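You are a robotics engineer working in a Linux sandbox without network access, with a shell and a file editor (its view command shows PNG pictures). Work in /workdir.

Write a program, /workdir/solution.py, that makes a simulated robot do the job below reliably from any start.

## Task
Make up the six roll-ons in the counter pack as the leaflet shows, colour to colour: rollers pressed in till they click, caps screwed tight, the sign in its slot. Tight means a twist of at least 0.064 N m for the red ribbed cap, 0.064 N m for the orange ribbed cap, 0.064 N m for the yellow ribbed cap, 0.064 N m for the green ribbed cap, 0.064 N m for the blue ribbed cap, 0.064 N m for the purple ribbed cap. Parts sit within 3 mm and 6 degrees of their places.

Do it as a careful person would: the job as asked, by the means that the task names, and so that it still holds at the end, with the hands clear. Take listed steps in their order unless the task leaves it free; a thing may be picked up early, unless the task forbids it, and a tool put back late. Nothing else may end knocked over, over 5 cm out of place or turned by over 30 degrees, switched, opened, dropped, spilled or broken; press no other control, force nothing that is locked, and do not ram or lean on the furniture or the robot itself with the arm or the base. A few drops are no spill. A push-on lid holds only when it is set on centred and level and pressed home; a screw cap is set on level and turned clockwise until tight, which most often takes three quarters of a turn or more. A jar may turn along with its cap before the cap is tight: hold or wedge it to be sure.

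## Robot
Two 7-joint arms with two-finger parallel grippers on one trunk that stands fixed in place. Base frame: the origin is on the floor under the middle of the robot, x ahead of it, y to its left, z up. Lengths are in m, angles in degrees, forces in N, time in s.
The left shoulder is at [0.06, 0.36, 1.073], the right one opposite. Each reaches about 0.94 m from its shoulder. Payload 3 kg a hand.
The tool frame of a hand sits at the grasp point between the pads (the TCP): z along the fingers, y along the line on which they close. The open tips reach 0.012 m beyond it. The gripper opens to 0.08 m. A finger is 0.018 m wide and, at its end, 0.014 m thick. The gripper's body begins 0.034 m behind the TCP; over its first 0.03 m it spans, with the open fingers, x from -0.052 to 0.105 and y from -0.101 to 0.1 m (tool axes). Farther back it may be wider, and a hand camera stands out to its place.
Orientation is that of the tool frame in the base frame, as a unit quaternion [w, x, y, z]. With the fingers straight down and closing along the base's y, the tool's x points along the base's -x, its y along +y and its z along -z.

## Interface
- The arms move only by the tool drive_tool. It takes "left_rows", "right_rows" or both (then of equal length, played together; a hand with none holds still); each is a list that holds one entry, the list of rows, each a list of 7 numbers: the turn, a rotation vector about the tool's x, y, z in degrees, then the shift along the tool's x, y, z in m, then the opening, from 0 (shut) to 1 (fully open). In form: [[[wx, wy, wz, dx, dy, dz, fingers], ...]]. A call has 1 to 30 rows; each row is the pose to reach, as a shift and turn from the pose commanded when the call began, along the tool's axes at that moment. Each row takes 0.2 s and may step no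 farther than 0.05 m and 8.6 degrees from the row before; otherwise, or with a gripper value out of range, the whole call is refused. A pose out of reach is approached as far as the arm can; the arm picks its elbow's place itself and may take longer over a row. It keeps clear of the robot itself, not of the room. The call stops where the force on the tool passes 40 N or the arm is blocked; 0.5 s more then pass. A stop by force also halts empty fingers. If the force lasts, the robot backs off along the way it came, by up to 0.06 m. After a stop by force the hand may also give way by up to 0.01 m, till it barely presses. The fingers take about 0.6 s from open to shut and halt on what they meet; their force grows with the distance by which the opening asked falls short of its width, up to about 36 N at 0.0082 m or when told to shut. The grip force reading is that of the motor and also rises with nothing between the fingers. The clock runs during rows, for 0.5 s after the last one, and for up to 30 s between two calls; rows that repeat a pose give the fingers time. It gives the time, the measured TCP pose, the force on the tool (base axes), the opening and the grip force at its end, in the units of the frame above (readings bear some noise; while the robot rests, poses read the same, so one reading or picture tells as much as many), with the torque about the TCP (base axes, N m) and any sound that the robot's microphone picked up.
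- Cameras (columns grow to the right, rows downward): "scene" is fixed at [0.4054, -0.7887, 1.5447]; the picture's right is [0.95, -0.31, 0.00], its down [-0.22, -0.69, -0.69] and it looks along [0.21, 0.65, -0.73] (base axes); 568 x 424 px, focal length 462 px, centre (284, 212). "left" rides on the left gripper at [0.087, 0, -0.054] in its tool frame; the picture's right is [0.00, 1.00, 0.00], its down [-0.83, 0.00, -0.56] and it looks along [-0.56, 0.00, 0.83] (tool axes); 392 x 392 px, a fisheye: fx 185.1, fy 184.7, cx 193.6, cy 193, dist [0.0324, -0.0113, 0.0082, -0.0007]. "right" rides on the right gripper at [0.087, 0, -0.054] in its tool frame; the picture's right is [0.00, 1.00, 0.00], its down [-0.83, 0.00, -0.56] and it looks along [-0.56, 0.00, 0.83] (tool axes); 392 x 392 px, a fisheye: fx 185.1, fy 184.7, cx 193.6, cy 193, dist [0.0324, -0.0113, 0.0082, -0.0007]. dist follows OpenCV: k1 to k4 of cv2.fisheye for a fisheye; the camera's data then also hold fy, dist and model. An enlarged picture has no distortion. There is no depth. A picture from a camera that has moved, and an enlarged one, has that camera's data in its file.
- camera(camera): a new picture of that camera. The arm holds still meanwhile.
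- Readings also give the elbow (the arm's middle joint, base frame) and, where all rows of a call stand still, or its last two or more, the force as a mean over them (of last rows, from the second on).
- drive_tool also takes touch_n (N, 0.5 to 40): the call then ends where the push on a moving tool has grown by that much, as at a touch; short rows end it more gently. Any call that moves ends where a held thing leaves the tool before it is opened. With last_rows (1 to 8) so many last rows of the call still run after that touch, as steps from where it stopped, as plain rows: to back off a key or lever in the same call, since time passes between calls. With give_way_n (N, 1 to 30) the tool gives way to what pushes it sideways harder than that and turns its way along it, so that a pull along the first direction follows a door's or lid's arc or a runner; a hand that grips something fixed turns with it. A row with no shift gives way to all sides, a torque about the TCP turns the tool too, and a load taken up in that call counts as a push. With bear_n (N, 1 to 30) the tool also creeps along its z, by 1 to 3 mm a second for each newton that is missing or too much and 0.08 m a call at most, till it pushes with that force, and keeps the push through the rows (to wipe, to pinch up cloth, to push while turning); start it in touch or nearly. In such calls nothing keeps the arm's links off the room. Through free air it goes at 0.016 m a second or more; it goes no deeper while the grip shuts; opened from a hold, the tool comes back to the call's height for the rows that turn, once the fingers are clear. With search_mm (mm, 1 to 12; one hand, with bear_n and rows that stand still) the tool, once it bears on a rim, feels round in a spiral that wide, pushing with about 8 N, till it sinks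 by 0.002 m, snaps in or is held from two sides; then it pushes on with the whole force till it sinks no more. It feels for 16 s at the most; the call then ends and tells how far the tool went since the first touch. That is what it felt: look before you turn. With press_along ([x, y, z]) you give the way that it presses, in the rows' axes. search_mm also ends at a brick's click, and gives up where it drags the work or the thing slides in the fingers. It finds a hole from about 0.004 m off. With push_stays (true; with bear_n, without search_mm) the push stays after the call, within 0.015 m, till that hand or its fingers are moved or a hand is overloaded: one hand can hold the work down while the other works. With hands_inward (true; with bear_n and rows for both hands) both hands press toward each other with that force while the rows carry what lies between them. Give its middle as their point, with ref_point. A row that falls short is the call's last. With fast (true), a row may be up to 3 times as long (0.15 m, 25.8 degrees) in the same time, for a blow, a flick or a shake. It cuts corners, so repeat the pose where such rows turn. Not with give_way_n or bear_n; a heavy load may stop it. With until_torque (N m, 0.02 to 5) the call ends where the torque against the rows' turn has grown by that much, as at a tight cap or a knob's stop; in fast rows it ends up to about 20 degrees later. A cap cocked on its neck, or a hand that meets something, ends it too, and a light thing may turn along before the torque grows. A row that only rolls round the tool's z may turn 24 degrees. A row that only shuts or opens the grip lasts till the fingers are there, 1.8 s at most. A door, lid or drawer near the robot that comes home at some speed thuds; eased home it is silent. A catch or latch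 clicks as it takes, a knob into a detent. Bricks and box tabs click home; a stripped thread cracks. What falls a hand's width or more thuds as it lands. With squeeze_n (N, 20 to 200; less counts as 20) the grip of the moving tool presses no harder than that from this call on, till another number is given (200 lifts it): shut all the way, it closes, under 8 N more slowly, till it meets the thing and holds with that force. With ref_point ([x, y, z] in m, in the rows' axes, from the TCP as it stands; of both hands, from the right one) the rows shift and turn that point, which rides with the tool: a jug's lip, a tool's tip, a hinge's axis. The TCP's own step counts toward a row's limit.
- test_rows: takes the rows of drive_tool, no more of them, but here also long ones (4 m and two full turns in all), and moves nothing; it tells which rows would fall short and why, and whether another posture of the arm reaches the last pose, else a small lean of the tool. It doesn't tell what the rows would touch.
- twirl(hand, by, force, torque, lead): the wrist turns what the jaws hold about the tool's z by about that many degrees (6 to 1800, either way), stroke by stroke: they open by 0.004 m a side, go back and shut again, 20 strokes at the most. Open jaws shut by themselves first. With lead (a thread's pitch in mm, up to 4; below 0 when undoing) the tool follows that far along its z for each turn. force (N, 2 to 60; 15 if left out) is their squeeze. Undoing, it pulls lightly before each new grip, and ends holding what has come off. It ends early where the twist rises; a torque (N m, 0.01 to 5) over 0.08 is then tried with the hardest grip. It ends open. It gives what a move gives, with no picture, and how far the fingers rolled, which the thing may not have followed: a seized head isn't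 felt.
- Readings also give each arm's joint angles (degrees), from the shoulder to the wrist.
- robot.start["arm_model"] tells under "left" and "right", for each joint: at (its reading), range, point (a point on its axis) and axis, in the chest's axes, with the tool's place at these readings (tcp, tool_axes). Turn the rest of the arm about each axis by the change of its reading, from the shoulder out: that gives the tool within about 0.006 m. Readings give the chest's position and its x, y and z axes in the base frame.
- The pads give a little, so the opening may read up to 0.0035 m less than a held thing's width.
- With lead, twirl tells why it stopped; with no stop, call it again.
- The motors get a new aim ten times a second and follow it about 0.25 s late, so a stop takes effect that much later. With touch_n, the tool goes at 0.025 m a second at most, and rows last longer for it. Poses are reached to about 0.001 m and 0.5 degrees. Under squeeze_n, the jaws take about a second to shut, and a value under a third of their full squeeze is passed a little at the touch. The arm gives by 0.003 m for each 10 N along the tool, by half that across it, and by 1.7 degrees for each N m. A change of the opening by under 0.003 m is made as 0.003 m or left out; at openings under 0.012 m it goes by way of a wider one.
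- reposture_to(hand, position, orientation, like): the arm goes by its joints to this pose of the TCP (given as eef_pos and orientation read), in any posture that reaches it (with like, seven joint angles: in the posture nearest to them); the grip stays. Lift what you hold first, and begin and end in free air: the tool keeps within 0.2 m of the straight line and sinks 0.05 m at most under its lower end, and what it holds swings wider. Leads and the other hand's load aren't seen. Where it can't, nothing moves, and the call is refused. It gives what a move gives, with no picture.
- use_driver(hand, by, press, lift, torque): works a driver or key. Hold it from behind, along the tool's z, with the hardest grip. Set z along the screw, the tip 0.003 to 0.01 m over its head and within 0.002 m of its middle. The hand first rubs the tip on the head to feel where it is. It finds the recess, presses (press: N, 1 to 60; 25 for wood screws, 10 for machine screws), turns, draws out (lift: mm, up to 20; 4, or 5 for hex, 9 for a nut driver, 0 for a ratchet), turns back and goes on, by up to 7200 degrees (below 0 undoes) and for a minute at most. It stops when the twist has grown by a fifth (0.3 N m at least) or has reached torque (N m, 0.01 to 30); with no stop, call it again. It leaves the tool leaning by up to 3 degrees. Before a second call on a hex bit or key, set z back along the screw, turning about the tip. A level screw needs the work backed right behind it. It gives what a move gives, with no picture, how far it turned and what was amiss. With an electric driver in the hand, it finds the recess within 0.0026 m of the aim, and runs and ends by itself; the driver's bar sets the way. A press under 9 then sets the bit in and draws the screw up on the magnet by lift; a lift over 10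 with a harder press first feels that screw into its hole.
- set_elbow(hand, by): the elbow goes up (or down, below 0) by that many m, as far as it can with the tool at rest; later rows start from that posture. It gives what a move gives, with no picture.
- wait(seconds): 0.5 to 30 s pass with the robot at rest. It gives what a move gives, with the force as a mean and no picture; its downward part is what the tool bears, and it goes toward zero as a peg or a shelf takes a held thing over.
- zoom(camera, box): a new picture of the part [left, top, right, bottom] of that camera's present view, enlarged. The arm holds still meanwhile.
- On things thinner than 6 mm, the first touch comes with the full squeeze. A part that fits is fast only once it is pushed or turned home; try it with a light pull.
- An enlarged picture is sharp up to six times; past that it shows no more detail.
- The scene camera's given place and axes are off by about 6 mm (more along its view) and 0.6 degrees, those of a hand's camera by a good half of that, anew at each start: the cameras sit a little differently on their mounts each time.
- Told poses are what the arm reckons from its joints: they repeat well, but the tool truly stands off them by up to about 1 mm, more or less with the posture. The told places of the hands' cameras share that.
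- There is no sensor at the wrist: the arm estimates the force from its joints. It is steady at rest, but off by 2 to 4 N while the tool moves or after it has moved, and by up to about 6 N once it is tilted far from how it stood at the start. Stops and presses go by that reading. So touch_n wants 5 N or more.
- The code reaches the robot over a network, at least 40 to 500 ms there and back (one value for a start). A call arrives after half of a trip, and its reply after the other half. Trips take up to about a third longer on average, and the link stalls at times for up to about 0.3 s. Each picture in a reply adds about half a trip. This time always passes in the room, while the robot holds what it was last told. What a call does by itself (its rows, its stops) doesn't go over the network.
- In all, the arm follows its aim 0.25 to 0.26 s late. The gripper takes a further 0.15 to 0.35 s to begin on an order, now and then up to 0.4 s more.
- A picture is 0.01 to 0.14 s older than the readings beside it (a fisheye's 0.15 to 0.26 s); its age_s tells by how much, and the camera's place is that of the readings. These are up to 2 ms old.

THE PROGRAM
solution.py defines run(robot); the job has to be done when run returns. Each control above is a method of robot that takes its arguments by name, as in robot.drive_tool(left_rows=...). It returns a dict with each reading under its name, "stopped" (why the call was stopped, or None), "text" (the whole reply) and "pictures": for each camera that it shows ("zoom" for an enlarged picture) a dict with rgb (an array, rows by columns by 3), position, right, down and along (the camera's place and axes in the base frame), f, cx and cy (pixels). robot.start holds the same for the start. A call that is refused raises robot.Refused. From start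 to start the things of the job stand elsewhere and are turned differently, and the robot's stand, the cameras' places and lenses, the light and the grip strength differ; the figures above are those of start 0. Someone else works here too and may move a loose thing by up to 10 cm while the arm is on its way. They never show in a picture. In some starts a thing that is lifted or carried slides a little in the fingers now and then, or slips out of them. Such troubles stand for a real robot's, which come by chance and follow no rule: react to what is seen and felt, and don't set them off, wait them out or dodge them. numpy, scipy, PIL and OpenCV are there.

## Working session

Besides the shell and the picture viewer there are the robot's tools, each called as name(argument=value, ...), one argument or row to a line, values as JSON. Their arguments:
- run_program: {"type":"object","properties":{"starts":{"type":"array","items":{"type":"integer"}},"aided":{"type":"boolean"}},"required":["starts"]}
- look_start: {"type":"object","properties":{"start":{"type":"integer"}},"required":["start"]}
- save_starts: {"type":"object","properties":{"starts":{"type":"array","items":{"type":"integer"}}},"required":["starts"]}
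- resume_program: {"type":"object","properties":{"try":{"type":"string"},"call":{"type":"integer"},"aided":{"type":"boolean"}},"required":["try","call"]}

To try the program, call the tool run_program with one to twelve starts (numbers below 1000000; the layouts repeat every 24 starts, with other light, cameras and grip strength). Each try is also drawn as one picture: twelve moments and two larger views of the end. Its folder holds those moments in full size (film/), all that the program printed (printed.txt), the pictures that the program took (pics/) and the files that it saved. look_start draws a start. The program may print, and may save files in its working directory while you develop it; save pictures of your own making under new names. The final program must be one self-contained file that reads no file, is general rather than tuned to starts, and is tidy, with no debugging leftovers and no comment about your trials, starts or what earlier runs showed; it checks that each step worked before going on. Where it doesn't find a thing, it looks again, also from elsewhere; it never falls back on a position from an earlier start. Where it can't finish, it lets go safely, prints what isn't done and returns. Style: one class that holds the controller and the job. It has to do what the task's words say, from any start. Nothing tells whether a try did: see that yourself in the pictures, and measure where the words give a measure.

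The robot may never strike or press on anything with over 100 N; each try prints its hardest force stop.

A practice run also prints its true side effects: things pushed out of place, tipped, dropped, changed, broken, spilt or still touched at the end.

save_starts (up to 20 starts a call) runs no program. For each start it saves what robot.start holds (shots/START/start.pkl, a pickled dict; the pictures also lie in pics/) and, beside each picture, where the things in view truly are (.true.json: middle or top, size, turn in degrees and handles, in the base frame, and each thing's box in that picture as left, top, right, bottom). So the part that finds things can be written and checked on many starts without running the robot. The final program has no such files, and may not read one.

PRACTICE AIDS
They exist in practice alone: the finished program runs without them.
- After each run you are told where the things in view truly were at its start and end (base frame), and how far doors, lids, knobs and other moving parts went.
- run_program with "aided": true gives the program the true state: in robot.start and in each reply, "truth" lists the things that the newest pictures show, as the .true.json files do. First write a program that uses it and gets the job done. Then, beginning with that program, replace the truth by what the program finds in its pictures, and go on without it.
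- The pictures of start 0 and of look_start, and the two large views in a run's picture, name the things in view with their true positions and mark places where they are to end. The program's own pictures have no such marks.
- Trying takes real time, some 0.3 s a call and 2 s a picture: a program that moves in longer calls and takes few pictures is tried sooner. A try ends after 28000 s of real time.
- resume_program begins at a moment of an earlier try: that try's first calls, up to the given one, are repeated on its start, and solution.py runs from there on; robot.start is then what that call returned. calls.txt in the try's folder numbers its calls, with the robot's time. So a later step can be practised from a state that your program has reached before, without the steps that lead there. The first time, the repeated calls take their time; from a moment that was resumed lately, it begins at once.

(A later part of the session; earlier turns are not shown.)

```bash
cd /workdir; cat src/2_find.py
```

```text
def border(half_x, half_y, step):
    """Points on the sides of a level rectangle."""
    xs, ys = (np.linspace(-half, half, 2 + int(2 * half / step)) for half in (half_x, half_y))
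    return np.vstack([lattice(xs, [-half_y, half_y], [0]), lattice([-half_x, half_x], ys, [0])])


def find_furniture(shots):
    """The trays, the foot of the leaflet and the table's outline."""
    cloth = plan_view(shots, 0.745)[..., CLOTH]
    plan = cv2.GaussianBlur(np.dstack([cloth < 0.25, cloth > 0.25]).astype(np.float32), (0, 0), 1.5)
    inner, outer = (border(*(TRAY_HALF + margin), 0.02) for margin in (-0.003, 0.003))
    rim, layers = np.vstack([inner, outer]), np.repeat([0, 1], [len(inner), len(outer)])
    trays = {}
    for hand, side in SIDE.items():
        pose = match(plan, rim, layers, np.arange(0.56, 0.85, 0.006), side * np.arange(0.02, 0.6, 0.006),
                     np.arange(-30, 31, 3))[1]
        trays[hand] = level_pose(*pose, 0)
    foot = lattice([0.005], np.linspace(-0.2, 0.2, 21), [0])
    ends = lattice([0.02, 0.04, 0.06], [-1, 1], [0])
    inner = np.vstack([foot, ends * [1, LEAFLET_HALF - 0.01, 0]])
    outer = np.vstack([foot - [0.01, 0, 0], ends * [1, LEAFLET_HALF + 0.01, 0]])
    pose = match(plan, np.vstack([inner, outer]), np.repeat([0, 1], len(inner)), np.arange(0.86, 1.03, 0.006),
                 np.arange(-0.3, 0.5, 0.008), np.arange(-30, 31, 3))[1]
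    rows, columns = ((cloth > 0.5).mean(axis) > 0.2 for axis in (1, 0))
    front = PLAN_CORNER[0] + CELL * rows.argmax()
    sides = PLAN_CORNER[1] + CELL * np.flatnonzero(columns)[[0, -1]]
    return Record(trays=trays, leaflet=level_pose(*pose, TABLE), front=front, sides=sides)


def in_view(shot, points, sign=None):
    """Which points are in the picture, hidden neither by the fingers nor by the sign."""
    seen = lookup(shot, shot.labels, points, UNSEEN) != UNSEEN
    return seen if sign is None else seen & ~behind_sign(shot.eye, points, sign)


def behind_sign(eye, points, sign):
    eye, points = local(sign, eye), local(sign, points)
    crossing = eye + (points - eye) * (eye[1] / (eye[1] - points[..., 1:2] + 1e-9))
    return (eye[1] * points[..., 1] < 0) & (abs(crossing[..., ::2]) < SIGN_HALF[::2] + 2 * MM).all(-1)


def nudged(pose, x):
    """A pose after a shift and a small turn, both along its own axes."""
    return Record(place=pose.place + pose.axes @ x[:3],
                  axes=pose.axes @ Rotation.from_rotvec(x[3:] / LEVER).as_matrix())


def fit_sign(sign, shots, free, tolerances=(4, 1.5, 0.5)):
    """Fits the sign to its dots and its outline; free holds the ways it can move as rows."""
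    dots = SIGN_DOTS[:, None] + 7 * MM * circle(10)[:, [0, 2, 1]]
    edge = border(SIGN_HALF[0], SIGN_HALF[2], 0.012)[:, [0, 2, 1]]
    edge = edge[edge[:, 2] > -0.035]
    for tolerance in tolerances:
        marks = []
        for shot in shots:
            facing = unit(local(sign, shot.eye))[1]
            if abs(facing) > 0.12:
                face = np.array([-np.sign(facing), 1, 1]), np.array([0, np.sign(facing) * SIGN_HALF[1], 0])
                marks += [(shot, colour, dot * face[0] + face[1]) for colour, dot in enumerate(dots)]
                marks.append((shot, BLACK, edge - face[1] * (edge[:, 2:] > 0.055)))
        marks = [(shot, label, points[in_view(shot, placed(sign, points))]) for shot, label, points in marks]
        marks = [mark for mark in marks if len(mark[2])]
        if not marks:
            return sign, 0

        def gaps(x):
            pose = nudged(sign, x @ free)
            return np.concatenate([edge_gap(shot, label, placed(pose, points)) for shot, label, points in marks])

        x = settle(gaps, np.zeros(len(free)), tolerance * MM)
        sign, misfit = nudged(sign, x @ free), abs(gaps(x))
    return sign, np.mean(misfit < MM)


def upright_sign(tray):
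    foot = placed(tray, np.array([FITTINGS["left"][2][0], 0, 0.748]))
    return Record(place=foot + SIGN_HALF[2] * UP, axes=turn("z", heading(tray.axes[:, 0]) - 90))


def slotted_sign(pack):
    return Record(place=placed(pack, SLOT) + (SIGN_HALF[2] - SLOT_DEPTH) * UP, axes=pack.axes)


def find_sign(shots, upright):
    """The sign near an upright pose in its holder or its slot, where it can lean a little either way."""
    sign, quality = fit_sign(upright, shots, SIGN_PLAY)
    return sign if quality > 0.3 else None


def find_fallen_sign(shots, pack):
    """The sign wherever it has come to rest, or None: the row of its dots shows where, unless it stands in the slot."""
    marks = np.vstack([SIGN_DOTS, SIGN_DOTS + np.outer([1, -1] * 3, [0, 0.013, 0])])
    heights, rows = np.arange(0.744, 0.86, 0.011), []
    plans = np.dstack([cv2.GaussianBlur(np.dstack([plan[..., :6], plan[..., BLACK] + plan[..., GREY]]), (0, 0), 1.5)
                       for plan in map(partial(plan_view, shots), heights)])
    for height, slope in product(heights[:-2], range(-54, 55, 18)):
        points = marks @ turn("y", slope).T
        if height + points[:, 2].min() > TABLE - 4 * MM:
            layers = 7 * abs(height + points[:, 2:] - heights).argmin(1) + np.minimum(range(12), 6)
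            score, pose = match(plans, points, layers, np.arange(0.5, 1.02, 0.007), np.arange(-0.6, 0.7, 0.007),
                                np.arange(-180, 180, 8))
            rows.append((score, *pose, height, slope))
    starts = [Record(place=np.array([x, y, height]), axes=turn("z", yaw) @ turn("y", slope) @ turn("x", -lean))
              for (_, x, y, yaw, height, slope), lean in product(sorted(rows)[-3:], range(-10, 195, 25))]
    starts += [nudged(slotted_sign(pack), np.array([x, 0, abs(x) / 2, 0, 0, 0])) for x in np.arange(-4, 5) * 8 * MM]
    fits = [fit_sign(sign, showing(shots, sign.place), np.eye(6)) for sign in starts]
    sign, quality = max(fits, key=lambda fit: fit[1])
    return sign if quality > 0.4 else None


def label_of(part):
    return WHITE if part.kind == "plug" else part.colour


def coverage(shots, label, points, sign):
    """Share of the sightings of each set of points that bear the label."""
    hits = total = 0
    for shot in shots:
        seen = in_view(shot, points, sign)
        hits = hits + (seen & (lookup(shot, shot.labels, points, UNSEEN) == label)).sum(-1)
        total = total + seen.sum(-1)
    return hits / np.maximum(total, points.shape[-2] * np.clip(len(shots), 1, 2) * 0.6)


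def is_covered(room, point):
    """Whether the fallen sign lies over a point."""
    return room.sign is not None and behind_sign(point + UP, point - 5 * MM * UP, room.sign)


def is_capped(shots, room, hole):
    """Whether a cap shows where it belongs in the pack, or cannot be seen there."""
    centre = seated(room.pack, "cap", hole).centre
    points = centre + np.array([5, 8, 11])[:, None, None] * MM * UP + 4 * MM * circle(5)
    return is_covered(room, centre) or coverage(shots, hole, points.reshape(-1, 3), room.sign) > 0.4


def fit_part(part, shots, sign=None, free=None, tolerances=(3, 1.2, 0.5)):
    """Fits a round part to its silhouettes and rates the fit from 0 to 1.

    The rows of free are the shifts and turns that it may make; left out, it may make any.
    """
    label, shape = label_of(part), SHAPES[part.kind]
    part, free = altered(part, quality=0), np.eye(6) if free is None else free
    for tolerance in tolerances:
        views = [(shot, outline(part, shot.eye)) for shot in shots]
        views = [(shot, points[in_view(shot, points, sign)] - part.centre) for shot, points in views]
        views = [view for view in views if len(view[1]) > 5]
        if not views:
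            return part

        def motion(x):
            return (x @ free)[:3], Rotation.from_rotvec((x @ free)[3:] / shape.half).as_matrix()

        def gaps(x):
            shift, tilt = motion(x)
            found = [edge_gap(shot, label, part.centre + shift + points @ tilt.T) for shot, points in views]
            return np.concatenate(found + [0.02 * x, [(x @ free)[3:] @ part.axis]])

        x = settle(gaps, np.zeros(len(free)), tolerance * MM)
        misfit = gaps(x)[:-len(free) - 1]
        part.centre, part.axis = part.centre + motion(x)[0], motion(x)[1] @ part.axis
    part.quality = np.mean(1 / (1 + (misfit / MM) ** 2)) * coverage(shots, label, core(part), sign) ** 0.5
    return part


def flipped(part):
    return altered(part, axis=-part.axis)


def at_rest(part, room):
    """The part lying or standing, whichever is nearer, on the table or tray beneath it."""
    upright, shape = abs(part.axis[2]) > 0.8, SHAPES[part.kind]
    axis = unit(part.axis * (UP if upright else 1 - UP))
    height = floor_under(room, part.centre) + (shape.half if upright else shape.radius)
    return altered(part, centre=np.r_[part.centre[:2], height], axis=axis)


def closed_end(cap, shots):
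    """Positive if the cap's axis points to its closed end: the open one is darker than its rim."""
    vote, steps = 0, np.linspace(-10, 10, 41)
    for shot in shots:
        way = np.sign((shot.eye - cap.centre) @ cap.axis)
        end = cap.centre + way * SHAPES["cap"].half * cap.axis
        facing = way * unit(shot.eye - end) @ cap.axis
        line = end + steps[:, None] * MM * unit(np.cross(shot.eye - end, cap.axis))
        if facing > 0.3 and np.isin(lookup(shot, shot.labels, line, UNSEEN), (cap.colour, BLACK)).mean() > 0.8:
            light = lookup(shot, shot.rgb.max(2), line, 0)
            rim = min(light[steps < -7].max(), light[steps > 7].max()) + 1.0
            vote += way * facing * np.clip(np.median(light[abs(steps) < 4]) / rim - 0.82, -0.2, 0.2)
    return vote


def fit_contrast(part, shots, sign):
    """Slides and turns a pale part on its floor till its outline lies on edges, and rates these from 0 to 1."""
    part, slopes = altered(part), 0.6 * MM * np.eye(3)[:, None]
    for blur in (MM, 0.4 * MM):
        views = []
        for shot in shots:
            points = outline(part, shot.eye)
            points = points[in_view(shot, points, sign)]
            rays, outward = unit(points - shot.eye), (part_distance(part, points + slopes)
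                                                      - part_distance(part, points - slopes)).T
            outward = unit(outward - (outward * rays).sum(1, keepdims=True) * rays + 1e-12)
            tones = np.log(shot.rgb.astype(np.float32) + 10)
            tones = cv2.GaussianBlur(tones, (0, 0), max(0.6 * blur * shot.scale, 0.7))
            views += [(shot, tones, points - part.centre + [[[-blur]], [[blur]]] * outward)] * (len(points) > 5)

        def moved(x, points):
            return part.centre + [x[0], x[1], 0] + points @ turn("z", x[2] * 6 / MM).T

        def dullness(x):
            """The less light and tint change across the outline, the higher."""
            steps = np.vstack([np.zeros((1, 3))] + [np.subtract(*cv2.remap(
                tones, project(shot, moved(x, pairs))[0].astype(np.float32) - 0.5, None, cv2.INTER_LINEAR))
                for shot, tones, pairs in views])
            light = steps.mean(1)
            tint = np.linalg.norm(steps - light[:, None], axis=1)
            return -np.tanh(np.hypot(np.maximum(light, -light / 2), 4 * tint) / 0.3).mean()

        found = minimize(dullness, np.zeros(3), method="Nelder-Mead",
                         options={"initial_simplex": np.eye(4, 3, -1) * blur, "xatol": 0.05 * MM, "fatol": 1e-3})
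        part.axis, part.centre = moved(found.x, part.axis) - moved(found.x, np.zeros(3)), moved(found.x, np.zeros(3))
        part.contrast = -found.fun
    return part


def refine_plug(plug, shots, room):
    """The plug's pose from edges, which its shaded side and its shiny ball also show."""
    starts = [plug] + [at_rest(altered(plug, axis=axis), room) for axis in circle(12)]
    return max((fit_contrast(start, shots, room.sign) for start in starts), key=lambda fit: fit.contrast)


def showing(shots, point):
    return [shot for shot in shots if in_view(shot, point[None])[0]]


def find_near(kind, colour, point, shots, room):
    """The best pose of a loose part near a point, from a wide choice of attitudes."""
    part, shape, shots = Record(kind=kind, colour=colour), SHAPES[kind], showing(shots, point)
    axes = np.vstack([UP] + [unit(circle(count) + rise * UP) for count, rise in ((6, 1.7), (12, 0.45), (16, 0))])
    cores = np.array([shape.core[::2] @ frame_about(axis).T for axis in axes])
    for step in shape.half / np.array([2, 3, 6]):
        shifts = step * lattice(*[(-1, 0, 1)] * 3)
        points = point + shifts[:, None, None] + cores
        scores = coverage(shots, label_of(part), points, room.sign) + np.zeros(points.shape[:2])
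        scores -= 50 * np.maximum(TABLE + MM - points[..., 2].min(-1), 0)
        shift, likeliest = np.unravel_index(scores.argmax(), scores.shape)
        point = point + shifts[shift]
    part.centre, part.axis, part.quality = point, axes[likeliest], 0
    if scores.max() < 0.45:
        return part
    starts = [part] if kind == "cap" else [part, flipped(part)]
    loose = best([fit_part(start, shots, room.sign) for start in starts])
    others = {"bottle": [-loose.axis], "plug": [-loose.axis, *circle(4)], "cap": [UP, *circle(8)[:4]]}[kind]
    starts = [altered(loose, axis=axis) for axis in [loose.axis, *others] if axis[2] > -0.8]
    resting = best([fit_part(at_rest(start, room), shots, room.sign, np.eye(6)[[0, 1, 5]]) for start in starts])
    part = resting if resting.quality > (0.65 if kind == "plug" else 0.85) * loose.quality else loose
    part.vote = closed_end(part, shots) if kind == "cap" else 1
    return part if part.vote >= 0 else flipped(part)


def best(fits):
    return max(fits, key=lambda fit: fit.quality)


def on_table(points, room):
    """Which points lie low over the table or a tray, but neither on the pack nor on the leaflet."""
    leaflet, pack, (x, y, z) = local(room.leaflet, points), local(room.pack, points), points.T
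    on_cloth = (x > room.front) & (x < 1.05) & (y > room.sides[0] + 0.01) & (y < room.sides[1] - 0.01)
    return ((on_cloth | (floor_under(room, points) > TABLE)) & (z < 0.785)
            & ((leaflet[:, 0] < 0) | (abs(leaflet[:, 1]) > LEAFLET_HALF + 0.005))
            & (abs(pack[:, :2]) > PACK_HALF[:2]).any(1))


def find_parts(kind, colour, shots, room):
    """All that may be loose parts of a kind and colour."""
    label = label_of(Record(kind=kind, colour=colour))
    seeds = []
    for shot in shots:
        _, _, stats, middles = cv2.connectedComponentsWithStats((shot.labels == label).astype(np.uint8))
        area = stats[1:, cv2.CC_STAT_AREA] / (shot.scale * MM) ** 2
        middles = middles[1:][(area > 50) & (area < (700 if kind == "plug" else 3000))] + 0.5
        seeds += [on_level(shot, middles, height) for height in (0.749, 0.757, 0.766, 0.778)]
    seeds = np.vstack(seeds)
    seeds = seeds[on_table(seeds, room)]
    scores = coverage(shots, label, seeds[:, None] + circle(5) * SHAPES[kind].radius / 2, room.sign)
    parts = []
    for _ in range(16):
        if not len(seeds) or scores.max() < 0.45:
            break
        seed = seeds[scores.argmax()]
        part = find_near(kind, colour, seed, shots, room)
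        scores[np.linalg.norm(seeds - seed, axis=1) < 0.012] = 0
        if part.quality > 0.3 and on_table(part.centre[None], room)[0]:
            scores[part_distance(part, seeds) < 3 * MM] = 0
            parts.append(part)
    return parts


def find_loose(shots, room, wanted):
    """The likeliest loose parts, as many of each (kind, colour) as are wanted, no two in one place."""
    wanted, found = list(wanted), []
    candidates = [part for name in set(wanted) for part in find_parts(*name, shots, room)
                  if not is_covered(room, part.centre)]

    def doubt(part):
        failures = sum(np.linalg.norm(pose.place - part.centre) < 0.025 for pose in room.failures)
        return 0.2 * failures - part.quality - 0.2 * (part.kind == "bottle")

    for part in sorted(candidates, key=doubt):
        if (part.kind, part.colour) in wanted and all(part_distance(other, part.centre) > 3 * MM for other in found):
            wanted.remove((part.kind, part.colour))
            found.append(part)
    return found
```

run_program(
  starts=[124,125,126,127,128,129,130,131,132,133,134,135],
)

```text
start 124: the program ran to its end; ended at 3365 s after 1653 calls; force stops 0; side effects: none; picture: runs/066_start124/film.png
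truly, at the start (base frame, m): counter pack middle [0.79, 0.04, 0.755], turned 71.0 degrees; red slim bottle middle [0.768, 0.399, 0.778], turned 54.0 degrees; orange slim bottle middle [0.64, 0.255, 0.778], turned -142.0 degrees; yellow slim bottle middle [0.807, 0.271, 0.778], turned 71.0 degrees; green slim bottle middle [0.657, 0.553, 0.75], turned -174.0 degrees; blue slim bottle middle [0.62, 0.377, 0.778], turned 84.0 degrees; purple slim bottle middle [0.544, 0.336, 0.772], turned 176.0 degrees; black sign middle [0.813, 0.376, 0.805], turned -88.0 degrees; roller plug middle [0.607, -0.11, 0.753], turned 28.0 degrees; red ribbed cap middle [0.861, -0.142, 0.75], turned -15.0 degrees; roller plug middle [0.731, -0.268, 0.753], turned -2.0 degrees; orange ribbed cap middle [0.651, -0.336, 0.757], turned 52.0 degrees; roller plug middle [0.654, -0.168, 0.753], turned -17.0 degrees; yellow ribbed cap middle [0.762, -0.186, 0.757], turned -67.0 degrees; roller plug middle [0.543, -0.266, 0.747], turned 174.0 degrees; green ribbed cap middle [0.596, -0.163, 0.757], turned -117.0 degrees
truly, at the end (base frame, m): counter pack middle [0.641, 0.032, 0.755], turned 67.0 degrees; red slim bottle middle [0.605, -0.019, 0.778], turned 52.0 degrees; orange slim bottle middle [0.629, 0.038, 0.778], turned -146.0 degrees; yellow slim bottle middle [0.652, 0.095, 0.778], turned -124.0 degrees; green slim bottle middle [0.651, -0.039, 0.778], turned -176.0 degrees; blue slim bottle middle [0.675, 0.019, 0.778], turned -69.0 degrees; purple slim bottle middle [0.699, 0.076, 0.778], turned 157.0 degrees; black sign middle [0.596, 0.051, 0.807], turned 67.0 degrees; roller plug middle [0.629, 0.038, 0.813], turned 51.0 degrees; red ribbed cap middle [0.605, -0.019, 0.814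], turned -46.0 degrees; roller plug middle [0.699, 0.076, 0.813], turned 63.0 degrees; orange ribbed cap middle [0.629, 0.038, 0.814], turned 43.0 degrees; roller plug middle [0.652, 0.095, 0.813], turned 23.0 degrees; yellow ribbed cap middle [0.652, 0.095, 0.814], turned -15.0 degrees; roller plug middle [0.605, -0.019, 0.813], turned 6.0 degrees; green ribbed cap middle [0.651, -0.039, 0.814], turned -17.0 degrees
Setback: the plug has moved.
Done.

start 125: the program ran to its end; ended at 4315 s after 2233 calls; force stops 0; side effects: none; picture: runs/066_start125/film.png
truly, at the start (base frame, m): counter pack middle [0.648, 0.12, 0.755], turned 166.0 degrees; red slim bottle middle [0.649, 0.31, 0.75], turned -14.0 degrees; orange slim bottle middle [0.728, 0.286, 0.772], turned -41.0 degrees; yellow slim bottle middle [0.607, 0.417, 0.756], turned -17.0 degrees; green slim bottle middle [0.891, 0.393, 0.75], turned -105.0 degrees; blue slim bottle middle [0.651, 0.542, 0.778], turned 43.0 degrees; purple slim bottle middle [0.641, 0.462, 0.778], turned 46.0 degrees; black sign middle [0.82, 0.445, 0.805], turned -104.0 degrees; roller plug middle [0.725, -0.064, 0.753], turned -62.0 degrees; red ribbed cap middle [0.861, -0.267, 0.751], turned -24.0 degrees; roller plug middle [0.644, -0.03, 0.747], turned 141.0 degrees; orange ribbed cap middle [0.595, -0.082, 0.756], turned -9.0 degrees; roller plug middle [0.763, -0.06, 0.753], turned -176.0 degrees; yellow ribbed cap middle [0.754, -0.215, 0.757], turned -116.0 degrees; roller plug middle [0.902, -0.194, 0.747], turned 17.0 degrees; green ribbed cap middle [0.816, -0.15, 0.757], turned 107.0 degrees
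truly, at the end (base frame, m): counter pack middle [0.63, 0.054, 0.755], turned 164.0 degrees; red slim bottle middle [0.686, 0.023, 0.778], turned 11.0 degrees; orange slim bottle middle [0.626, 0.041, 0.778], turned -176.0 degrees; yellow slim bottle middle [0.567, 0.058, 0.778], turned 80.0 degrees; blue slim bottle middle [0.641, 0.089, 0.778], turned -104.0 degrees; purple slim bottle middle [0.58, 0.106, 0.778], turned 86.0 degrees; black sign middle [0.617, 0.008, 0.807], turned 164.0 degrees; roller plug middle [0.641, 0.089, 0.813], turned 81.0 degrees; red ribbed cap middle [0.686, 0.023, 0.814], turned 170.0 degrees; roller plug middle [0.58, 0.106, 0.813], turned -46.0 degrees; orange ribbed cap middle [0.626, 0.041, 0.814], turned -69.0 degrees; roller plug middle [0.567, 0.058, 0.813], turned 9.0 degrees; yellow ribbed cap middle [0.567, 0.058, 0.814], turned 166.0 degrees; green ribbed cap middle [0.7, 0.071, 0.814], turned 50.0 degrees; roller plug middle [0.686, 0.023, 0.813], turned -41.0 degrees; blue ribbed cap middle [0.641, 0.089, 0.814], turned -39.0 degrees
Setback: the bottle has moved.
Setback: the plug slipped out of the fingers.
Done.

start 126: the program ran to its end; ended at 4455 s after 2273 calls; force stops 0; side effects: none; picture: runs/066_start126/film.png
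truly, at the start (base frame, m): counter pack middle [0.814, 0.097, 0.755], turned 147.0 degrees; red slim bottle middle [0.811, 0.377, 0.778], turned 23.0 degrees; orange slim bottle middle [0.642, 0.428, 0.778], turned -108.0 degrees; yellow slim bottle middle [0.707, 0.237, 0.75], turned 171.0 degrees; green slim bottle middle [0.628, 0.361, 0.778], turned -59.0 degrees; blue slim bottle middle [0.776, 0.29, 0.778], turned 56.0 degrees; purple slim bottle middle [0.651, 0.319, 0.778], turned -105.0 degrees; black sign middle [0.857, 0.387, 0.805], turned -98.0 degrees; roller plug middle [0.744, -0.117, 0.747], turned -25.0 degrees; red ribbed cap middle [0.782, -0.293, 0.757], turned -57.0 degrees; roller plug middle [0.74, -0.418, 0.747], turned 96.0 degrees; orange ribbed cap middle [0.636, -0.28, 0.757], turned 167.0 degrees; roller plug middle [0.841, -0.225, 0.753], turned -64.0 degrees; yellow ribbed cap middle [0.649, -0.337, 0.757], turned 146.0 degrees; roller plug middle [0.776, -0.17, 0.753], turned -88.0 degrees; green ribbed cap middle [0.859, -0.333, 0.757], turned -135.0 degrees
truly, at the end (base frame, m): counter pack middle [0.689, 0.049, 0.755], turned 135.0 degrees; red slim bottle middle [0.723, -0.005, 0.778], turned -146.0 degrees; orange slim bottle middle [0.679, 0.039, 0.778], turned 122.0 degrees; yellow slim bottle middle [0.635, 0.083, 0.778], turned 147.0 degrees; green slim bottle middle [0.758, 0.031, 0.778], turned 79.0 degrees; blue slim bottle middle [0.714, 0.074, 0.778], turned -68.0 degrees; purple slim bottle middle [0.67, 0.118, 0.778], turned 82.0 degrees; black sign middle [0.654, 0.014, 0.807], turned 136.0 degrees; roller plug middle [0.679, 0.039, 0.813], turned -154.0 degrees; red ribbed cap middle [0.723, -0.005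, 0.814], turned -22.0 degrees; roller plug middle [0.723, -0.005, 0.813], turned -33.0 degrees; orange ribbed cap middle [0.679, 0.039, 0.814], turned -47.0 degrees; yellow ribbed cap middle [0.635, 0.083, 0.814], turned 19.0 degrees; roller plug middle [0.635, 0.083, 0.813], turned 117.0 degrees; green ribbed cap middle [0.758, 0.031, 0.814], turned -28.0 degrees; blue ribbed cap middle [0.714, 0.074, 0.814], turned 88.0 degrees
Setback: the plug has moved.
Done.

start 127: the program ran to its end; ended at 3495 s after 1697 calls; force stops 0; side effects: none; picture: runs/066_start127/film.png
truly, at the start (base frame, m): counter pack middle [0.731, 0.076, 0.755], turned -16.0 degrees; red slim bottle middle [0.874, 0.338, 0.75], turned -85.0 degrees; orange slim bottle middle [0.862, 0.442, 0.772], turned 31.0 degrees; yellow slim bottle middle [0.738, 0.256, 0.772], turned 34.0 degrees; green slim bottle middle [0.597, 0.321, 0.756], turned -77.0 degrees; blue slim bottle middle [0.73, 0.347, 0.778], turned 6.0 degrees; purple slim bottle middle [0.587, 0.397, 0.778], turned -87.0 degrees; black sign middle [0.779, 0.439, 0.805], turned -87.0 degrees; roller plug middle [0.685, -0.374, 0.747], turned -36.0 degrees; red ribbed cap middle [0.714, -0.316, 0.756], turned 46.0 degrees; roller plug middle [0.732, -0.166, 0.753], turned 166.0 degrees; orange ribbed cap middle [0.581, -0.222, 0.757], turned -2.0 degrees; roller plug middle [0.749, -0.316, 0.753], turned 156.0 degrees; yellow ribbed cap middle [0.594, -0.115, 0.756], turned 26.0 degrees; roller plug middle [0.606, -0.21, 0.753], turned 178.0 degrees; green ribbed cap middle [0.641, -0.334, 0.757], turned -174.0 degrees
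truly, at the end (base frame, m): counter pack middle [0.67, 0.025, 0.755], turned -16.0 degrees; red slim bottle middle [0.614, 0.055, 0.778], turned 113.0 degrees; yellow slim bottle middle [0.734, 0.021, 0.778], turned -106.0 degrees; green slim bottle middle [0.601, 0.007, 0.778], turned 151.0 degrees; blue slim bottle middle [0.661, -0.01, 0.778], turned -15.0 degrees; purple slim bottle middle [0.721, -0.026, 0.778], turned -48.0 degrees; black sign middle [0.685, 0.074, 0.807], turned -16.0 degrees; roller plug middle [0.614, 0.055, 0.813], turned 15.0 degrees; red ribbed cap middle [0.614, 0.055, 0.814], turned 16.0 degrees; roller plug middle [0.721, -0.026, 0.813], turned -1.0 degrees; orange ribbed cap middle [0.674, 0.038, 0.814], turned -4.0 degrees; roller plug middle [0.661, -0.01, 0.813], turned 0.0 degrees; yellow ribbed cap middle [0.734, 0.021, 0.814], turned 17.0 degrees; roller plug middle [0.674, 0.038, 0.813], turned -57.0 degrees; green ribbed cap middle [0.601, 0.007, 0.814], turned 15.0 degrees; roller plug middle [0.734, 0.021, 0.813], turned 20.0 degrees
Done.

start 128: the program ran to its end; ended at 3578 s after 1837 calls; force stops 0; side effects: none; picture: runs/066_start128/film.png
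truly, at the start (base frame, m): counter pack middle [0.726, 0.095, 0.755], turned -66.0 degrees; red slim bottle middle [0.73, 0.559, 0.778], turned 108.0 degrees; orange slim bottle middle [0.756, 0.458, 0.778], turned -100.0 degrees; yellow slim bottle middle [0.616, 0.56, 0.778], turned 18.0 degrees; green slim bottle middle [0.557, 0.392, 0.756], turned -7.0 degrees; blue slim bottle middle [0.872, 0.435, 0.75], turned 80.0 degrees; purple slim bottle middle [0.801, 0.55, 0.778], turned 159.0 degrees; black sign middle [0.786, 0.441, 0.805], turned -98.0 degrees; roller plug middle [0.689, -0.29, 0.753], turned -94.0 degrees; red ribbed cap middle [0.807, -0.267, 0.757], turned 114.0 degrees; roller plug middle [0.563, -0.337, 0.747], turned 69.0 degrees; orange ribbed cap middle [0.659, -0.077, 0.757], turned -162.0 degrees; roller plug middle [0.544, -0.209, 0.747], turned -143.0 degrees; yellow ribbed cap middle [0.784, -0.085, 0.757], turned -91.0 degrees; roller plug middle [0.593, -0.17, 0.753], turned -64.0 degrees; green ribbed cap middle [0.719, -0.326, 0.75], turned -171.0 degrees
truly, at the end (base frame, m): counter pack middle [0.658, 0.079, 0.755], turned -66.0 degrees; red slim bottle middle [0.646, 0.141, 0.778], turned 7.0 degrees; orange slim bottle middle [0.671, 0.085, 0.778], turned 85.0 degrees; yellow slim bottle middle [0.696, 0.028, 0.778], turned -130.0 degrees; green slim bottle middle [0.6, 0.121, 0.778], turned 17.0 degrees; blue slim bottle middle [0.625, 0.064, 0.778], turned -167.0 degrees; purple slim bottle middle [0.65, 0.008, 0.778], turned -165.0 degrees; black sign middle [0.704, 0.099, 0.807], turned -66.0 degrees; roller plug middle [0.6, 0.121, 0.813], turned -48.0 degrees; red ribbed cap middle [0.646, 0.141, 0.814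], turned 175.0 degrees; roller plug middle [0.696, 0.028, 0.813], turned 146.0 degrees; orange ribbed cap middle [0.671, 0.085, 0.814], turned -40.0 degrees; roller plug middle [0.65, 0.008, 0.813], turned 9.0 degrees; yellow ribbed cap middle [0.696, 0.028, 0.814], turned -11.0 degrees; roller plug middle [0.625, 0.064, 0.813], turned 17.0 degrees; green ribbed cap middle [0.6, 0.121, 0.814], turned -99.0 degrees
Done.

start 129: the program ran to its end; ended at 4001 s after 2020 calls; force stops 0; side effects: none; picture: runs/066_start129/film.png
truly, at the start (base frame, m): counter pack middle [0.79, 0.166, 0.755], turned -11.0 degrees; red slim bottle middle [0.716, 0.543, 0.778], turned -151.0 degrees; orange slim bottle middle [0.63, 0.445, 0.778], turned 167.0 degrees; yellow slim bottle middle [0.887, 0.287, 0.772], turned 26.0 degrees; green slim bottle middle [0.596, 0.365, 0.772], turned -33.0 degrees; blue slim bottle middle [0.665, 0.548, 0.756], turned 90.0 degrees; purple slim bottle middle [0.654, 0.342, 0.778], turned -97.0 degrees; black sign middle [0.851, 0.435, 0.805], turned -90.0 degrees; roller plug middle [0.774, -0.261, 0.753], turned 83.0 degrees; red ribbed cap middle [0.595, -0.155, 0.75], turned 123.0 degrees; roller plug middle [0.614, -0.032, 0.747], turned -13.0 degrees; orange ribbed cap middle [0.803, -0.009, 0.751], turned 56.0 degrees; roller plug middle [0.635, -0.148, 0.753], turned -15.0 degrees; yellow ribbed cap middle [0.684, -0.065, 0.757], turned -66.0 degrees; roller plug middle [0.861, -0.025, 0.747], turned 157.0 degrees; green ribbed cap middle [0.783, -0.1, 0.757], turned -63.0 degrees
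truly, at the end (base frame, m): counter pack middle [0.69, 0.082, 0.755], turned -11.0 degrees; red slim bottle middle [0.632, 0.107, 0.778], turned 68.0 degrees; orange slim bottle middle [0.693, 0.096, 0.778], turned 27.0 degrees; yellow slim bottle middle [0.754, 0.084, 0.778], turned 95.0 degrees; green slim bottle middle [0.623, 0.058, 0.778], turned -130.0 degrees; blue slim bottle middle [0.684, 0.046, 0.778], turned -141.0 degrees; purple slim bottle middle [0.744, 0.034, 0.778], turned 113.0 degrees; black sign middle [0.7, 0.131, 0.807], turned -11.0 degrees; roller plug middle [0.684, 0.046, 0.813], turned -10.0 degrees; red ribbed cap middle [0.632, 0.107, 0.814], turned 23.0 degrees; roller plug middle [0.693, 0.095, 0.813], turned -54.0 degrees; orange ribbed cap middle [0.693, 0.095, 0.814], turned -130.0 degrees; roller plug middle [0.623, 0.058, 0.813], turned -26.0 degrees; yellow ribbed cap middle [0.754, 0.084, 0.814], turned -33.0 degrees; green ribbed cap middle [0.623, 0.058, 0.814], turned -12.0 degrees; roller plug middle [0.744, 0.034, 0.813], turned 11.0 degrees
Done.

start 130: the program ran to its end; ended at 5645 s after 2864 calls; force stops 1, the hardest at 40 N; side effects: none; picture: runs/066_start130/film.png
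truly, at the start (base frame, m): counter pack middle [0.825, 0.099, 0.755], turned -3.0 degrees; red slim bottle middle [0.652, 0.274, 0.756], turned 89.0 degrees; orange slim bottle middle [0.654, 0.443, 0.778], turned 147.0 degrees; yellow slim bottle middle [0.654, 0.319, 0.778], turned -130.0 degrees; green slim bottle middle [0.813, 0.28, 0.778], turned -87.0 degrees; blue slim bottle middle [0.804, 0.375, 0.778], turned -156.0 degrees; purple slim bottle middle [0.595, 0.317, 0.772], turned -178.0 degrees; black sign middle [0.851, 0.335, 0.805], turned -90.0 degrees; roller plug middle [0.914, -0.226, 0.747], turned -156.0 degrees; red ribbed cap middle [0.781, -0.327, 0.756], turned 51.0 degrees; roller plug middle [0.827, -0.202, 0.753], turned -22.0 degrees; orange ribbed cap middle [0.702, -0.2, 0.757], turned 117.0 degrees; roller plug middle [0.637, -0.447, 0.747], turned -103.0 degrees; yellow ribbed cap middle [0.639, -0.228, 0.756], turned 71.0 degrees; roller plug middle [0.918, -0.316, 0.747], turned -161.0 degrees; green ribbed cap middle [0.699, -0.409, 0.757], turned 89.0 degrees
truly, at the end (base frame, m): counter pack middle [0.666, -0.019, 0.755], turned 19.0 degrees; red slim bottle middle [0.602, -0.025, 0.778], turned 12.0 degrees; orange slim bottle middle [0.661, -0.005, 0.778], turned 40.0 degrees; yellow slim bottle middle [0.72, 0.015, 0.778], turned -63.0 degrees; green slim bottle middle [0.618, -0.073, 0.778], turned -31.0 degrees; blue slim bottle middle [0.677, -0.053, 0.778], turned 81.0 degrees; purple slim bottle middle [0.736, -0.033, 0.778], turned 53.0 degrees; black sign middle [0.703, 0.248, 0.813], turned -59.0 degrees; roller plug middle [0.602, -0.025, 0.813], turned -110.0 degrees; red ribbed cap middle [0.602,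 -0.025, 0.814], turned 38.0 degrees; roller plug middle [0.72, 0.015, 0.813], turned 42.0 degrees; orange ribbed cap middle [0.661, -0.005, 0.814], turned 70.0 degrees; yellow ribbed cap middle [0.72, 0.015, 0.814], turned 13.0 degrees; roller plug middle [0.661, -0.005, 0.813], turned -78.0 degrees; green ribbed cap middle [0.618, -0.073, 0.814], turned 4.0 degrees; roller plug middle [0.736, -0.033, 0.813], turned 9.0 degrees
Setback: the sign slipped out of the fingers.
Setback: the sign is not where it was.
Setback: the sign is not where it was.
Setback: the sign is not where it was.
Setback: the sign is not where it was.
Setback: the sign is not where it was.
Setback: the sign is not where it was.
Setback: the sign is not where it was.
Setback: the sign is not where it was.
Setback: the sign is not where it was.
Setback: the sign is not where it was.
Setback: the sign is not where it was.
Setback: the sign is not where it was.
Setback: the sign is not where it was.
Setback: the sign is not where it was.
Setback: the sign is not where it was.
Setback: the sign is not where it was.
Setback: the sign is not where it was.
Setback: the sign is not where it was.
Not done: sign.

start 131: the program ran to its end; ended at 4011 s after 2045 calls; force stops 0; side effects: none; picture: runs/066_start131/film.png
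truly, at the start (base frame, m): counter pack middle [0.689, 0.195, 0.755], turned -174.0 degrees; red slim bottle middle [0.784, 0.601, 0.778], turned -129.0 degrees; orange slim bottle middle [0.862, 0.399, 0.772], turned -170.0 degrees; yellow slim bottle middle [0.862, 0.452, 0.772], turned 23.0 degrees; green slim bottle middle [0.604, 0.553, 0.756], turned -174.0 degrees; blue slim bottle middle [0.758, 0.516, 0.778], turned -173.0 degrees; purple slim bottle middle [0.578, 0.346, 0.782], turned 99.0 degrees; black sign middle [0.79, 0.485, 0.805], turned -87.0 degrees; roller plug middle [0.609, -0.124, 0.753], turned -98.0 degrees; red ribbed cap middle [0.7, -0.284, 0.75], turned -131.0 degrees; roller plug middle [0.68, 0.019, 0.747], turned 123.0 degrees; orange ribbed cap middle [0.744, -0.02, 0.757], turned -105.0 degrees; roller plug middle [0.696, -0.021, 0.753], turned -1.0 degrees; yellow ribbed cap middle [0.873, -0.02, 0.75], turned -171.0 degrees; roller plug middle [0.754, 0.017, 0.747], turned 79.0 degrees; green ribbed cap middle [0.741, -0.073, 0.757], turned -43.0 degrees
truly, at the end (base frame, m): counter pack middle [0.625, 0.112, 0.755], turned -176.0 degrees; red slim bottle middle [0.688, 0.102, 0.778], turned 157.0 degrees; orange slim bottle middle [0.626, 0.098, 0.778], turned -179.0 degrees; green slim bottle middle [0.684, 0.152, 0.778], turned 119.0 degrees; blue slim bottle middle [0.623, 0.148, 0.778], turned 38.0 degrees; purple slim bottle middle [0.561, 0.143, 0.778], turned -97.0 degrees; black sign middle [0.629, 0.061, 0.807], turned -176.0 degrees; roller plug middle [0.561, 0.143, 0.813], turned -9.0 degrees; red ribbed cap middle [0.688, 0.102, 0.814], turned 42.0 degrees; roller plug middle [0.684, 0.152, 0.813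], turned 58.0 degrees; orange ribbed cap middle [0.626, 0.098, 0.814], turned 19.0 degrees; roller plug middle [0.688, 0.102, 0.813], turned 12.0 degrees; yellow ribbed cap middle [0.564, 0.093, 0.814], turned 50.0 degrees; green ribbed cap middle [0.684, 0.152, 0.814], turned 10.0 degrees; roller plug middle [0.626, 0.098, 0.813], turned 1.0 degrees; blue ribbed cap middle [0.623, 0.148, 0.814], turned -97.0 degrees
Setback: there is no bottle at the green hole.
Setback: the bottle slipped out of the fingers.
Done.

start 132: the program ran to its end; ended at 3915 s after 1927 calls; force stops 0; side effects: none; picture: runs/066_start132/film.png
truly, at the start (base frame, m): counter pack middle [0.768, 0.142, 0.755], turned 167.0 degrees; red slim bottle middle [0.862, 0.426, 0.772], turned 135.0 degrees; orange slim bottle middle [0.574, 0.29, 0.772], turned 22.0 degrees; yellow slim bottle middle [0.757, 0.551, 0.778], turned 132.0 degrees; green slim bottle middle [0.682, 0.46, 0.778], turned -171.0 degrees; blue slim bottle middle [0.628, 0.257, 0.75], turned 12.0 degrees; purple slim bottle middle [0.777, 0.289, 0.772], turned 119.0 degrees; black sign middle [0.801, 0.435, 0.805], turned -90.0 degrees; roller plug middle [0.773, -0.227, 0.753], turned -22.0 degrees; red ribbed cap middle [0.619, -0.097, 0.757], turned 119.0 degrees; roller plug middle [0.811, -0.031, 0.747], turned 89.0 degrees; orange ribbed cap middle [0.794, -0.124, 0.757], turned 133.0 degrees; roller plug middle [0.625, -0.176, 0.753], turned -78.0 degrees; yellow ribbed cap middle [0.754, -0.022, 0.75], turned 148.0 degrees; roller plug middle [0.859, -0.087, 0.753], turned -126.0 degrees; green ribbed cap middle [0.617, -0.268, 0.757], turned -101.0 degrees
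truly, at the end (base frame, m): counter pack middle [0.631, 0.064, 0.755], turned 167.0 degrees; red slim bottle middle [0.687, 0.037, 0.778], turned 164.0 degrees; orange slim bottle middle [0.627, 0.051, 0.778], turned -113.0 degrees; yellow slim bottle middle [0.567, 0.065, 0.778], turned -4.0 degrees; green slim bottle middle [0.699, 0.086, 0.778], turned 131.0 degrees; blue slim bottle middle [0.639, 0.1, 0.778], turned -2.0 degrees; purple slim bottle middle [0.578, 0.114, 0.778], turned -38.0 degrees; black sign middle [0.62, 0.017, 0.807], turned 167.0 degrees; roller plug middle [0.627, 0.051, 0.813], turned 3.0 degrees; red ribbed cap middle [0.687, 0.037, 0.814], turned 19.0 degrees; roller plug middle [0.567, 0.065, 0.813], turned 19.0 degrees; orange ribbed cap middle [0.627, 0.051, 0.814], turned -13.0 degrees; roller plug middle [0.687, 0.037, 0.813], turned 17.0 degrees; yellow ribbed cap middle [0.567, 0.065, 0.814], turned -13.0 degrees; green ribbed cap middle [0.699, 0.086, 0.814], turned 53.0 degrees; roller plug middle [0.639, 0.1, 0.813], turned 116.0 degrees
Setback: the plug slipped out of the fingers.
Done.

start 133: the program ran to its end; ended at 3805 s after 1747 calls; force stops 0; side effects: none; picture: runs/066_start133/film.png
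truly, at the start (base frame, m): counter pack middle [0.652, -0.034, 0.755], turned -54.0 degrees; red slim bottle middle [0.755, 0.106, 0.75], turned 178.0 degrees; orange slim bottle middle [0.796, 0.394, 0.778], turned -103.0 degrees; yellow slim bottle middle [0.659, 0.429, 0.772], turned -36.0 degrees; green slim bottle middle [0.619, 0.272, 0.778], turned 63.0 degrees; purple slim bottle middle [0.84, 0.217, 0.778], turned -42.0 degrees; black sign middle [0.816, 0.28, 0.805], turned -89.0 degrees; roller plug middle [0.766, -0.557, 0.747], turned -101.0 degrees; red ribbed cap middle [0.743, -0.213, 0.756], turned -156.0 degrees; roller plug middle [0.568, -0.335, 0.753], turned -19.0 degrees; orange ribbed cap middle [0.731, -0.275, 0.757], turned 27.0 degrees; yellow ribbed cap middle [0.598, -0.364, 0.757], turned 10.0 degrees; green ribbed cap middle [0.819, -0.372, 0.756], turned 176.0 degrees; roller plug middle [0.594, -0.485, 0.747], turned 5.0 degrees; blue ribbed cap middle [0.57, -0.27, 0.757], turned 5.0 degrees; roller plug middle [0.647, -0.476, 0.747], turned -112.0 degrees
truly, at the end (base frame, m): counter pack middle [0.66, -0.034, 0.755], turned -55.0 degrees; red slim bottle middle [0.636, 0.025, 0.778], turned 113.0 degrees; orange slim bottle middle [0.672, -0.026, 0.778], turned 180.0 degrees; yellow slim bottle middle [0.707, -0.077, 0.778], turned 129.0 degrees; green slim bottle middle [0.595, -0.003, 0.778], turned -14.0 degrees; blue slim bottle middle [0.63, -0.055, 0.778], turned 88.0 degrees; purple slim bottle middle [0.666, -0.105, 0.778], turned -43.0 degrees; black sign middle [0.7, -0.006, 0.807], turned -56.0 degrees; roller plug middle [0.707, -0.077, 0.813], turned -158.0 degrees; red ribbed cap middle [0.636, 0.025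, 0.814], turned 17.0 degrees; roller plug middle [0.636, 0.025, 0.813], turned 2.0 degrees; orange ribbed cap middle [0.672, -0.026, 0.814], turned -48.0 degrees; yellow ribbed cap middle [0.707, -0.077, 0.814], turned 43.0 degrees; green ribbed cap middle [0.595, -0.003, 0.814], turned 11.0 degrees; roller plug middle [0.666, -0.105, 0.813], turned 180.0 degrees; blue ribbed cap middle [0.63, -0.055, 0.814], turned -38.0 degrees
Setback: the plug has moved.
Done.

start 134: the program ran to its end; ended at 4437 s after 2010 calls; force stops 0; side effects: none; picture: runs/066_start134/film.png
truly, at the start (base frame, m): counter pack middle [0.661, 0.105, 0.755], turned 30.0 degrees; red slim bottle middle [0.818, 0.301, 0.772], turned -51.0 degrees; orange slim bottle middle [0.653, 0.446, 0.778], turned 108.0 degrees; yellow slim bottle middle [0.544, 0.462, 0.75], turned 88.0 degrees; green slim bottle middle [0.845, 0.462, 0.777], turned 141.0 degrees; blue slim bottle middle [0.854, 0.409, 0.778], turned 34.0 degrees; purple slim bottle middle [0.647, 0.531, 0.778], turned 113.0 degrees; black sign middle [0.821, 0.461, 0.805], turned -90.0 degrees; roller plug middle [0.6, -0.22, 0.753], turned 21.0 degrees; red ribbed cap middle [0.814, -0.153, 0.757], turned 135.0 degrees; roller plug middle [0.71, -0.073, 0.753], turned -19.0 degrees; orange ribbed cap middle [0.642, -0.333, 0.75], turned -30.0 degrees; roller plug middle [0.615, -0.026, 0.747], turned 160.0 degrees; yellow ribbed cap middle [0.832, -0.319, 0.751], turned -96.0 degrees; roller plug middle [0.691, -0.284, 0.753], turned 37.0 degrees; green ribbed cap middle [0.6, -0.162, 0.757], turned -98.0 degrees
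truly, at the end (base frame, m): counter pack middle [0.632, 0.076, 0.755], turned 28.0 degrees; red slim bottle middle [0.57, 0.06, 0.778], turned 124.0 degrees; orange slim bottle middle [0.625, 0.089, 0.778], turned 135.0 degrees; yellow slim bottle middle [0.68, 0.118, 0.778], turned -154.0 degrees; green slim bottle middle [0.594, 0.016, 0.778], turned -160.0 degrees; blue slim bottle middle [0.649, 0.045, 0.778], turned -149.0 degrees; purple slim bottle middle [0.703, 0.074, 0.778], turned 51.0 degrees; black sign middle [0.608, 0.12, 0.807], turned 28.0 degrees; roller plug middle [0.649, 0.045, 0.813], turned -74.0 degrees; red ribbed cap middle [0.57, 0.06, 0.814], turned -14.0 degrees; roller plug middle [0.57, 0.06, 0.813], turned 7.0 degrees; orange ribbed cap middle [0.625, 0.089, 0.814], turned -11.0 degrees; roller plug middle [0.703, 0.074, 0.813], turned -14.0 degrees; yellow ribbed cap middle [0.68, 0.118, 0.814], turned 25.0 degrees; roller plug middle [0.625, 0.089, 0.813], turned -34.0 degrees; green ribbed cap middle [0.594, 0.016, 0.814], turned -19.0 degrees
Setback: the cap does not go in.
Done.

start 135: the program ran to its end; ended at 4651 s after 2699 calls; force stops 1, the hardest at 40 N; side effects: none; picture: runs/066_start135/film.png
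truly, at the start (base frame, m): counter pack middle [0.783, 0.155, 0.755], turned -174.0 degrees; red slim bottle middle [0.614, 0.497, 0.778], turned 46.0 degrees; orange slim bottle middle [0.629, 0.418, 0.778], turned -111.0 degrees; yellow slim bottle middle [0.743, 0.519, 0.778], turned -127.0 degrees; green slim bottle middle [0.805, 0.425, 0.778], turned 173.0 degrees; blue slim bottle middle [0.779, 0.271, 0.757], turned -15.0 degrees; purple slim bottle middle [0.702, 0.58, 0.772], turned -150.0 degrees; black sign middle [0.839, 0.422, 0.805], turned -84.0 degrees; roller plug middle [0.735, -0.077, 0.753], turned -29.0 degrees; red ribbed cap middle [0.652, -0.14, 0.757], turned 154.0 degrees; roller plug middle [0.792, -0.14, 0.753], turned 83.0 degrees; orange ribbed cap middle [0.815, -0.22, 0.757], turned 96.0 degrees; roller plug middle [0.652, -0.29, 0.753], turned 20.0 degrees; yellow ribbed cap middle [0.857, -0.163, 0.757], turned -175.0 degrees; roller plug middle [0.603, -0.244, 0.747], turned -71.0 degrees; green ribbed cap middle [0.92, -0.224, 0.751], turned -15.0 degrees
truly, at the end (base frame, m): counter pack middle [0.674, 0.043, 0.755], turned -177.0 degrees; red slim bottle middle [0.736, 0.033, 0.778], turned 79.0 degrees; orange slim bottle middle [0.674, 0.029, 0.778], turned 92.0 degrees; yellow slim bottle middle [0.612, 0.027, 0.778], turned -141.0 degrees; green slim bottle middle [0.734, 0.083, 0.778], turned 12.0 degrees; blue slim bottle middle [0.672, 0.08, 0.778], turned 81.0 degrees; purple slim bottle middle [0.61, 0.076, 0.778], turned 59.0 degrees; black sign middle [0.84, 0.422, 0.805], turned -84.0 degrees; roller plug middle [0.674, 0.029, 0.813], turned -18.0 degrees; red ribbed cap middle [0.736, 0.033, 0.814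], turned 172.0 degrees; roller plug middle [0.612, 0.027, 0.813], turned 27.0 degrees; orange ribbed cap middle [0.674, 0.029, 0.814], turned 48.0 degrees; roller plug middle [0.61, 0.076, 0.813], turned -12.0 degrees; yellow ribbed cap middle [0.612, 0.027, 0.814], turned 104.0 degrees; roller plug middle [0.672, 0.08, 0.813], turned -56.0 degrees; green ribbed cap middle [0.734, 0.083, 0.814], turned -66.0 degrees
Setback: the bottle does not go in.
Setback: there is no way to grasp a cap.
Setback: there is no way to grasp a cap.
Setback: there is no way to grasp a cap.
Setback: there is no way to grasp a cap.
Setback: there is no way to grasp a cap.
Setback: there is no way to grasp a cap.
Setback: there is no way to grasp a cap.
Setback: there is no way to grasp a cap.
Setback: there is no way to grasp a cap.
Setback: there is no way to grasp a cap.
Setback: there is no way to grasp a cap.
Setback: there is no way to grasp a cap.
Setback: there is no way to grasp a cap.
Setback: there is no way to grasp a cap.
Setback: there is no way to grasp a cap.
Setback: there is no way to grasp a cap.
Setback: there is no way to grasp a cap.
Setback: there is no way to grasp a cap.
Not done: purple cap, sign.
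```

```bash
cd /workdir; ls runs/066_start130 runs/066_start130/film runs/066_start135/film; ls runs/066_start130/pics | wc -l; ls runs/066_start130/pics | tail -3; tail -3 runs/066_start130/calls.txt; cat dev/last.py; cat dev/end_sheet.py
```

```text
runs/066_start130:
calls.txt
film
film.png
pics
printed.txt
solution.py

runs/066_start130/film:
00_0s.png
01_80s.png
02_277s.png
03_581s.png
04_986s.png
05_1351s.png
06_2046s.png
07_2803s.png
08_3446s.png
09_4024s.png
10_4948s.png
11_5645s.png

runs/066_start135/film:
00_0s.png
01_88s.png
02_230s.png
03_370s.png
04_734s.png
05_1130s.png
06_1545s.png
07_2132s.png
08_2916s.png
09_3404s.png
10_3981s.png
11_4651s.png
2388
974_zoom.png
991_zoom.json
991_zoom.png
2862 5640.4 s drive_tool
2863 5643.4 s reposture_to
2864 5645.3 s drive_tool
import sys,glob
from PIL import Image
d=sorted(glob.glob('/workdir/runs/*'))[-1] if len(sys.argv)<3 else glob.glob('/workdir/runs/'+sys.argv[2])[0]
fs=sorted(glob.glob(d+'/pics/*zoom.png'),key=lambda f:int(f.split('/')[-1].split('_')[0]))[-int(sys.argv[1]):]
o=Image.new('RGB',(392*min(len(fs),4),392*((len(fs)+3)//4)))
for i,f in enumerate(fs): o.paste(Image.open(f).convert('RGB').resize((392,392)),(392*(i%4),392*(i//4)))
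o.save('/workdir/tmp/a.png'); print(d,[f.split('/')[-1][:4] for f in fs])
"""end_sheet.py RUN 'start:x,y,yaw' ... : two views of the finished pack from the last survey, with the nominal cap tops marked"""
import sys,glob,json,importlib.util,numpy as np,cv2
from PIL import Image
s=importlib.util.spec_from_file_location('s','/workdir/tmp/solution_054.py'); m=importlib.util.module_from_spec(s); s.loader.exec_module(m)
run=sys.argv[1]; tiles=[]
for a in sys.argv[2:]:
    st,p=a.split(':'); x,y,yaw=map(float,p.split(','))
    pack=m.level_pose(x,y,yaw-90,m.PACK_TOP)
    pack=m.level_pose(x,y,yaw,m.PACK_TOP)
    fs=sorted(glob.glob(f'/workdir/runs/{run}_start{st}/pics/*_zoom.json'),key=lambda f:int(f.split('/')[-1].split('_')[0]))[-48:]
    c=[]
    for f in fs:
        d=json.load(open(f)); ax=np.column_stack([d['right'],d['down'],d['along']]); eye=np.array(d['position'])
        mid=pack.place+[0,0,.035]
        q=(mid-eye)@ax; uv=np.array([d['cx'],d['cy']])+d['f']*q[:2]/q[2]
        front=-(m.unit(eye-mid)@pack.axes)[1]
        off=np.abs(uv-196).max()/196
        c.append((front-2*max(off-.3,0)*1.5,f,uv,d['f']/q[2]))
    sc,f,uv,scale=max(c,key=lambda t:t[0])
    im=np.array(Image.open(f[:-5]+'.png').convert('RGB')); k=420/(.27*scale)
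    M=np.array([[k,0,210-k*uv[0]],[0,k,170-k*uv[1]]]); t=cv2.warpAffine(im,M,(420,340),flags=cv2.INTER_CUBIC)
    cv2.putText(t,st,(5,20),0,.7,(255,255,0),2); tiles.append(t)
while len(tiles)%4: tiles.append(tiles[0]*0)
Image.fromarray(np.vstack([np.hstack(tiles[i:i+4]) for i in range(0,len(tiles),4)])).save('/workdir/tmp/end.png')
```

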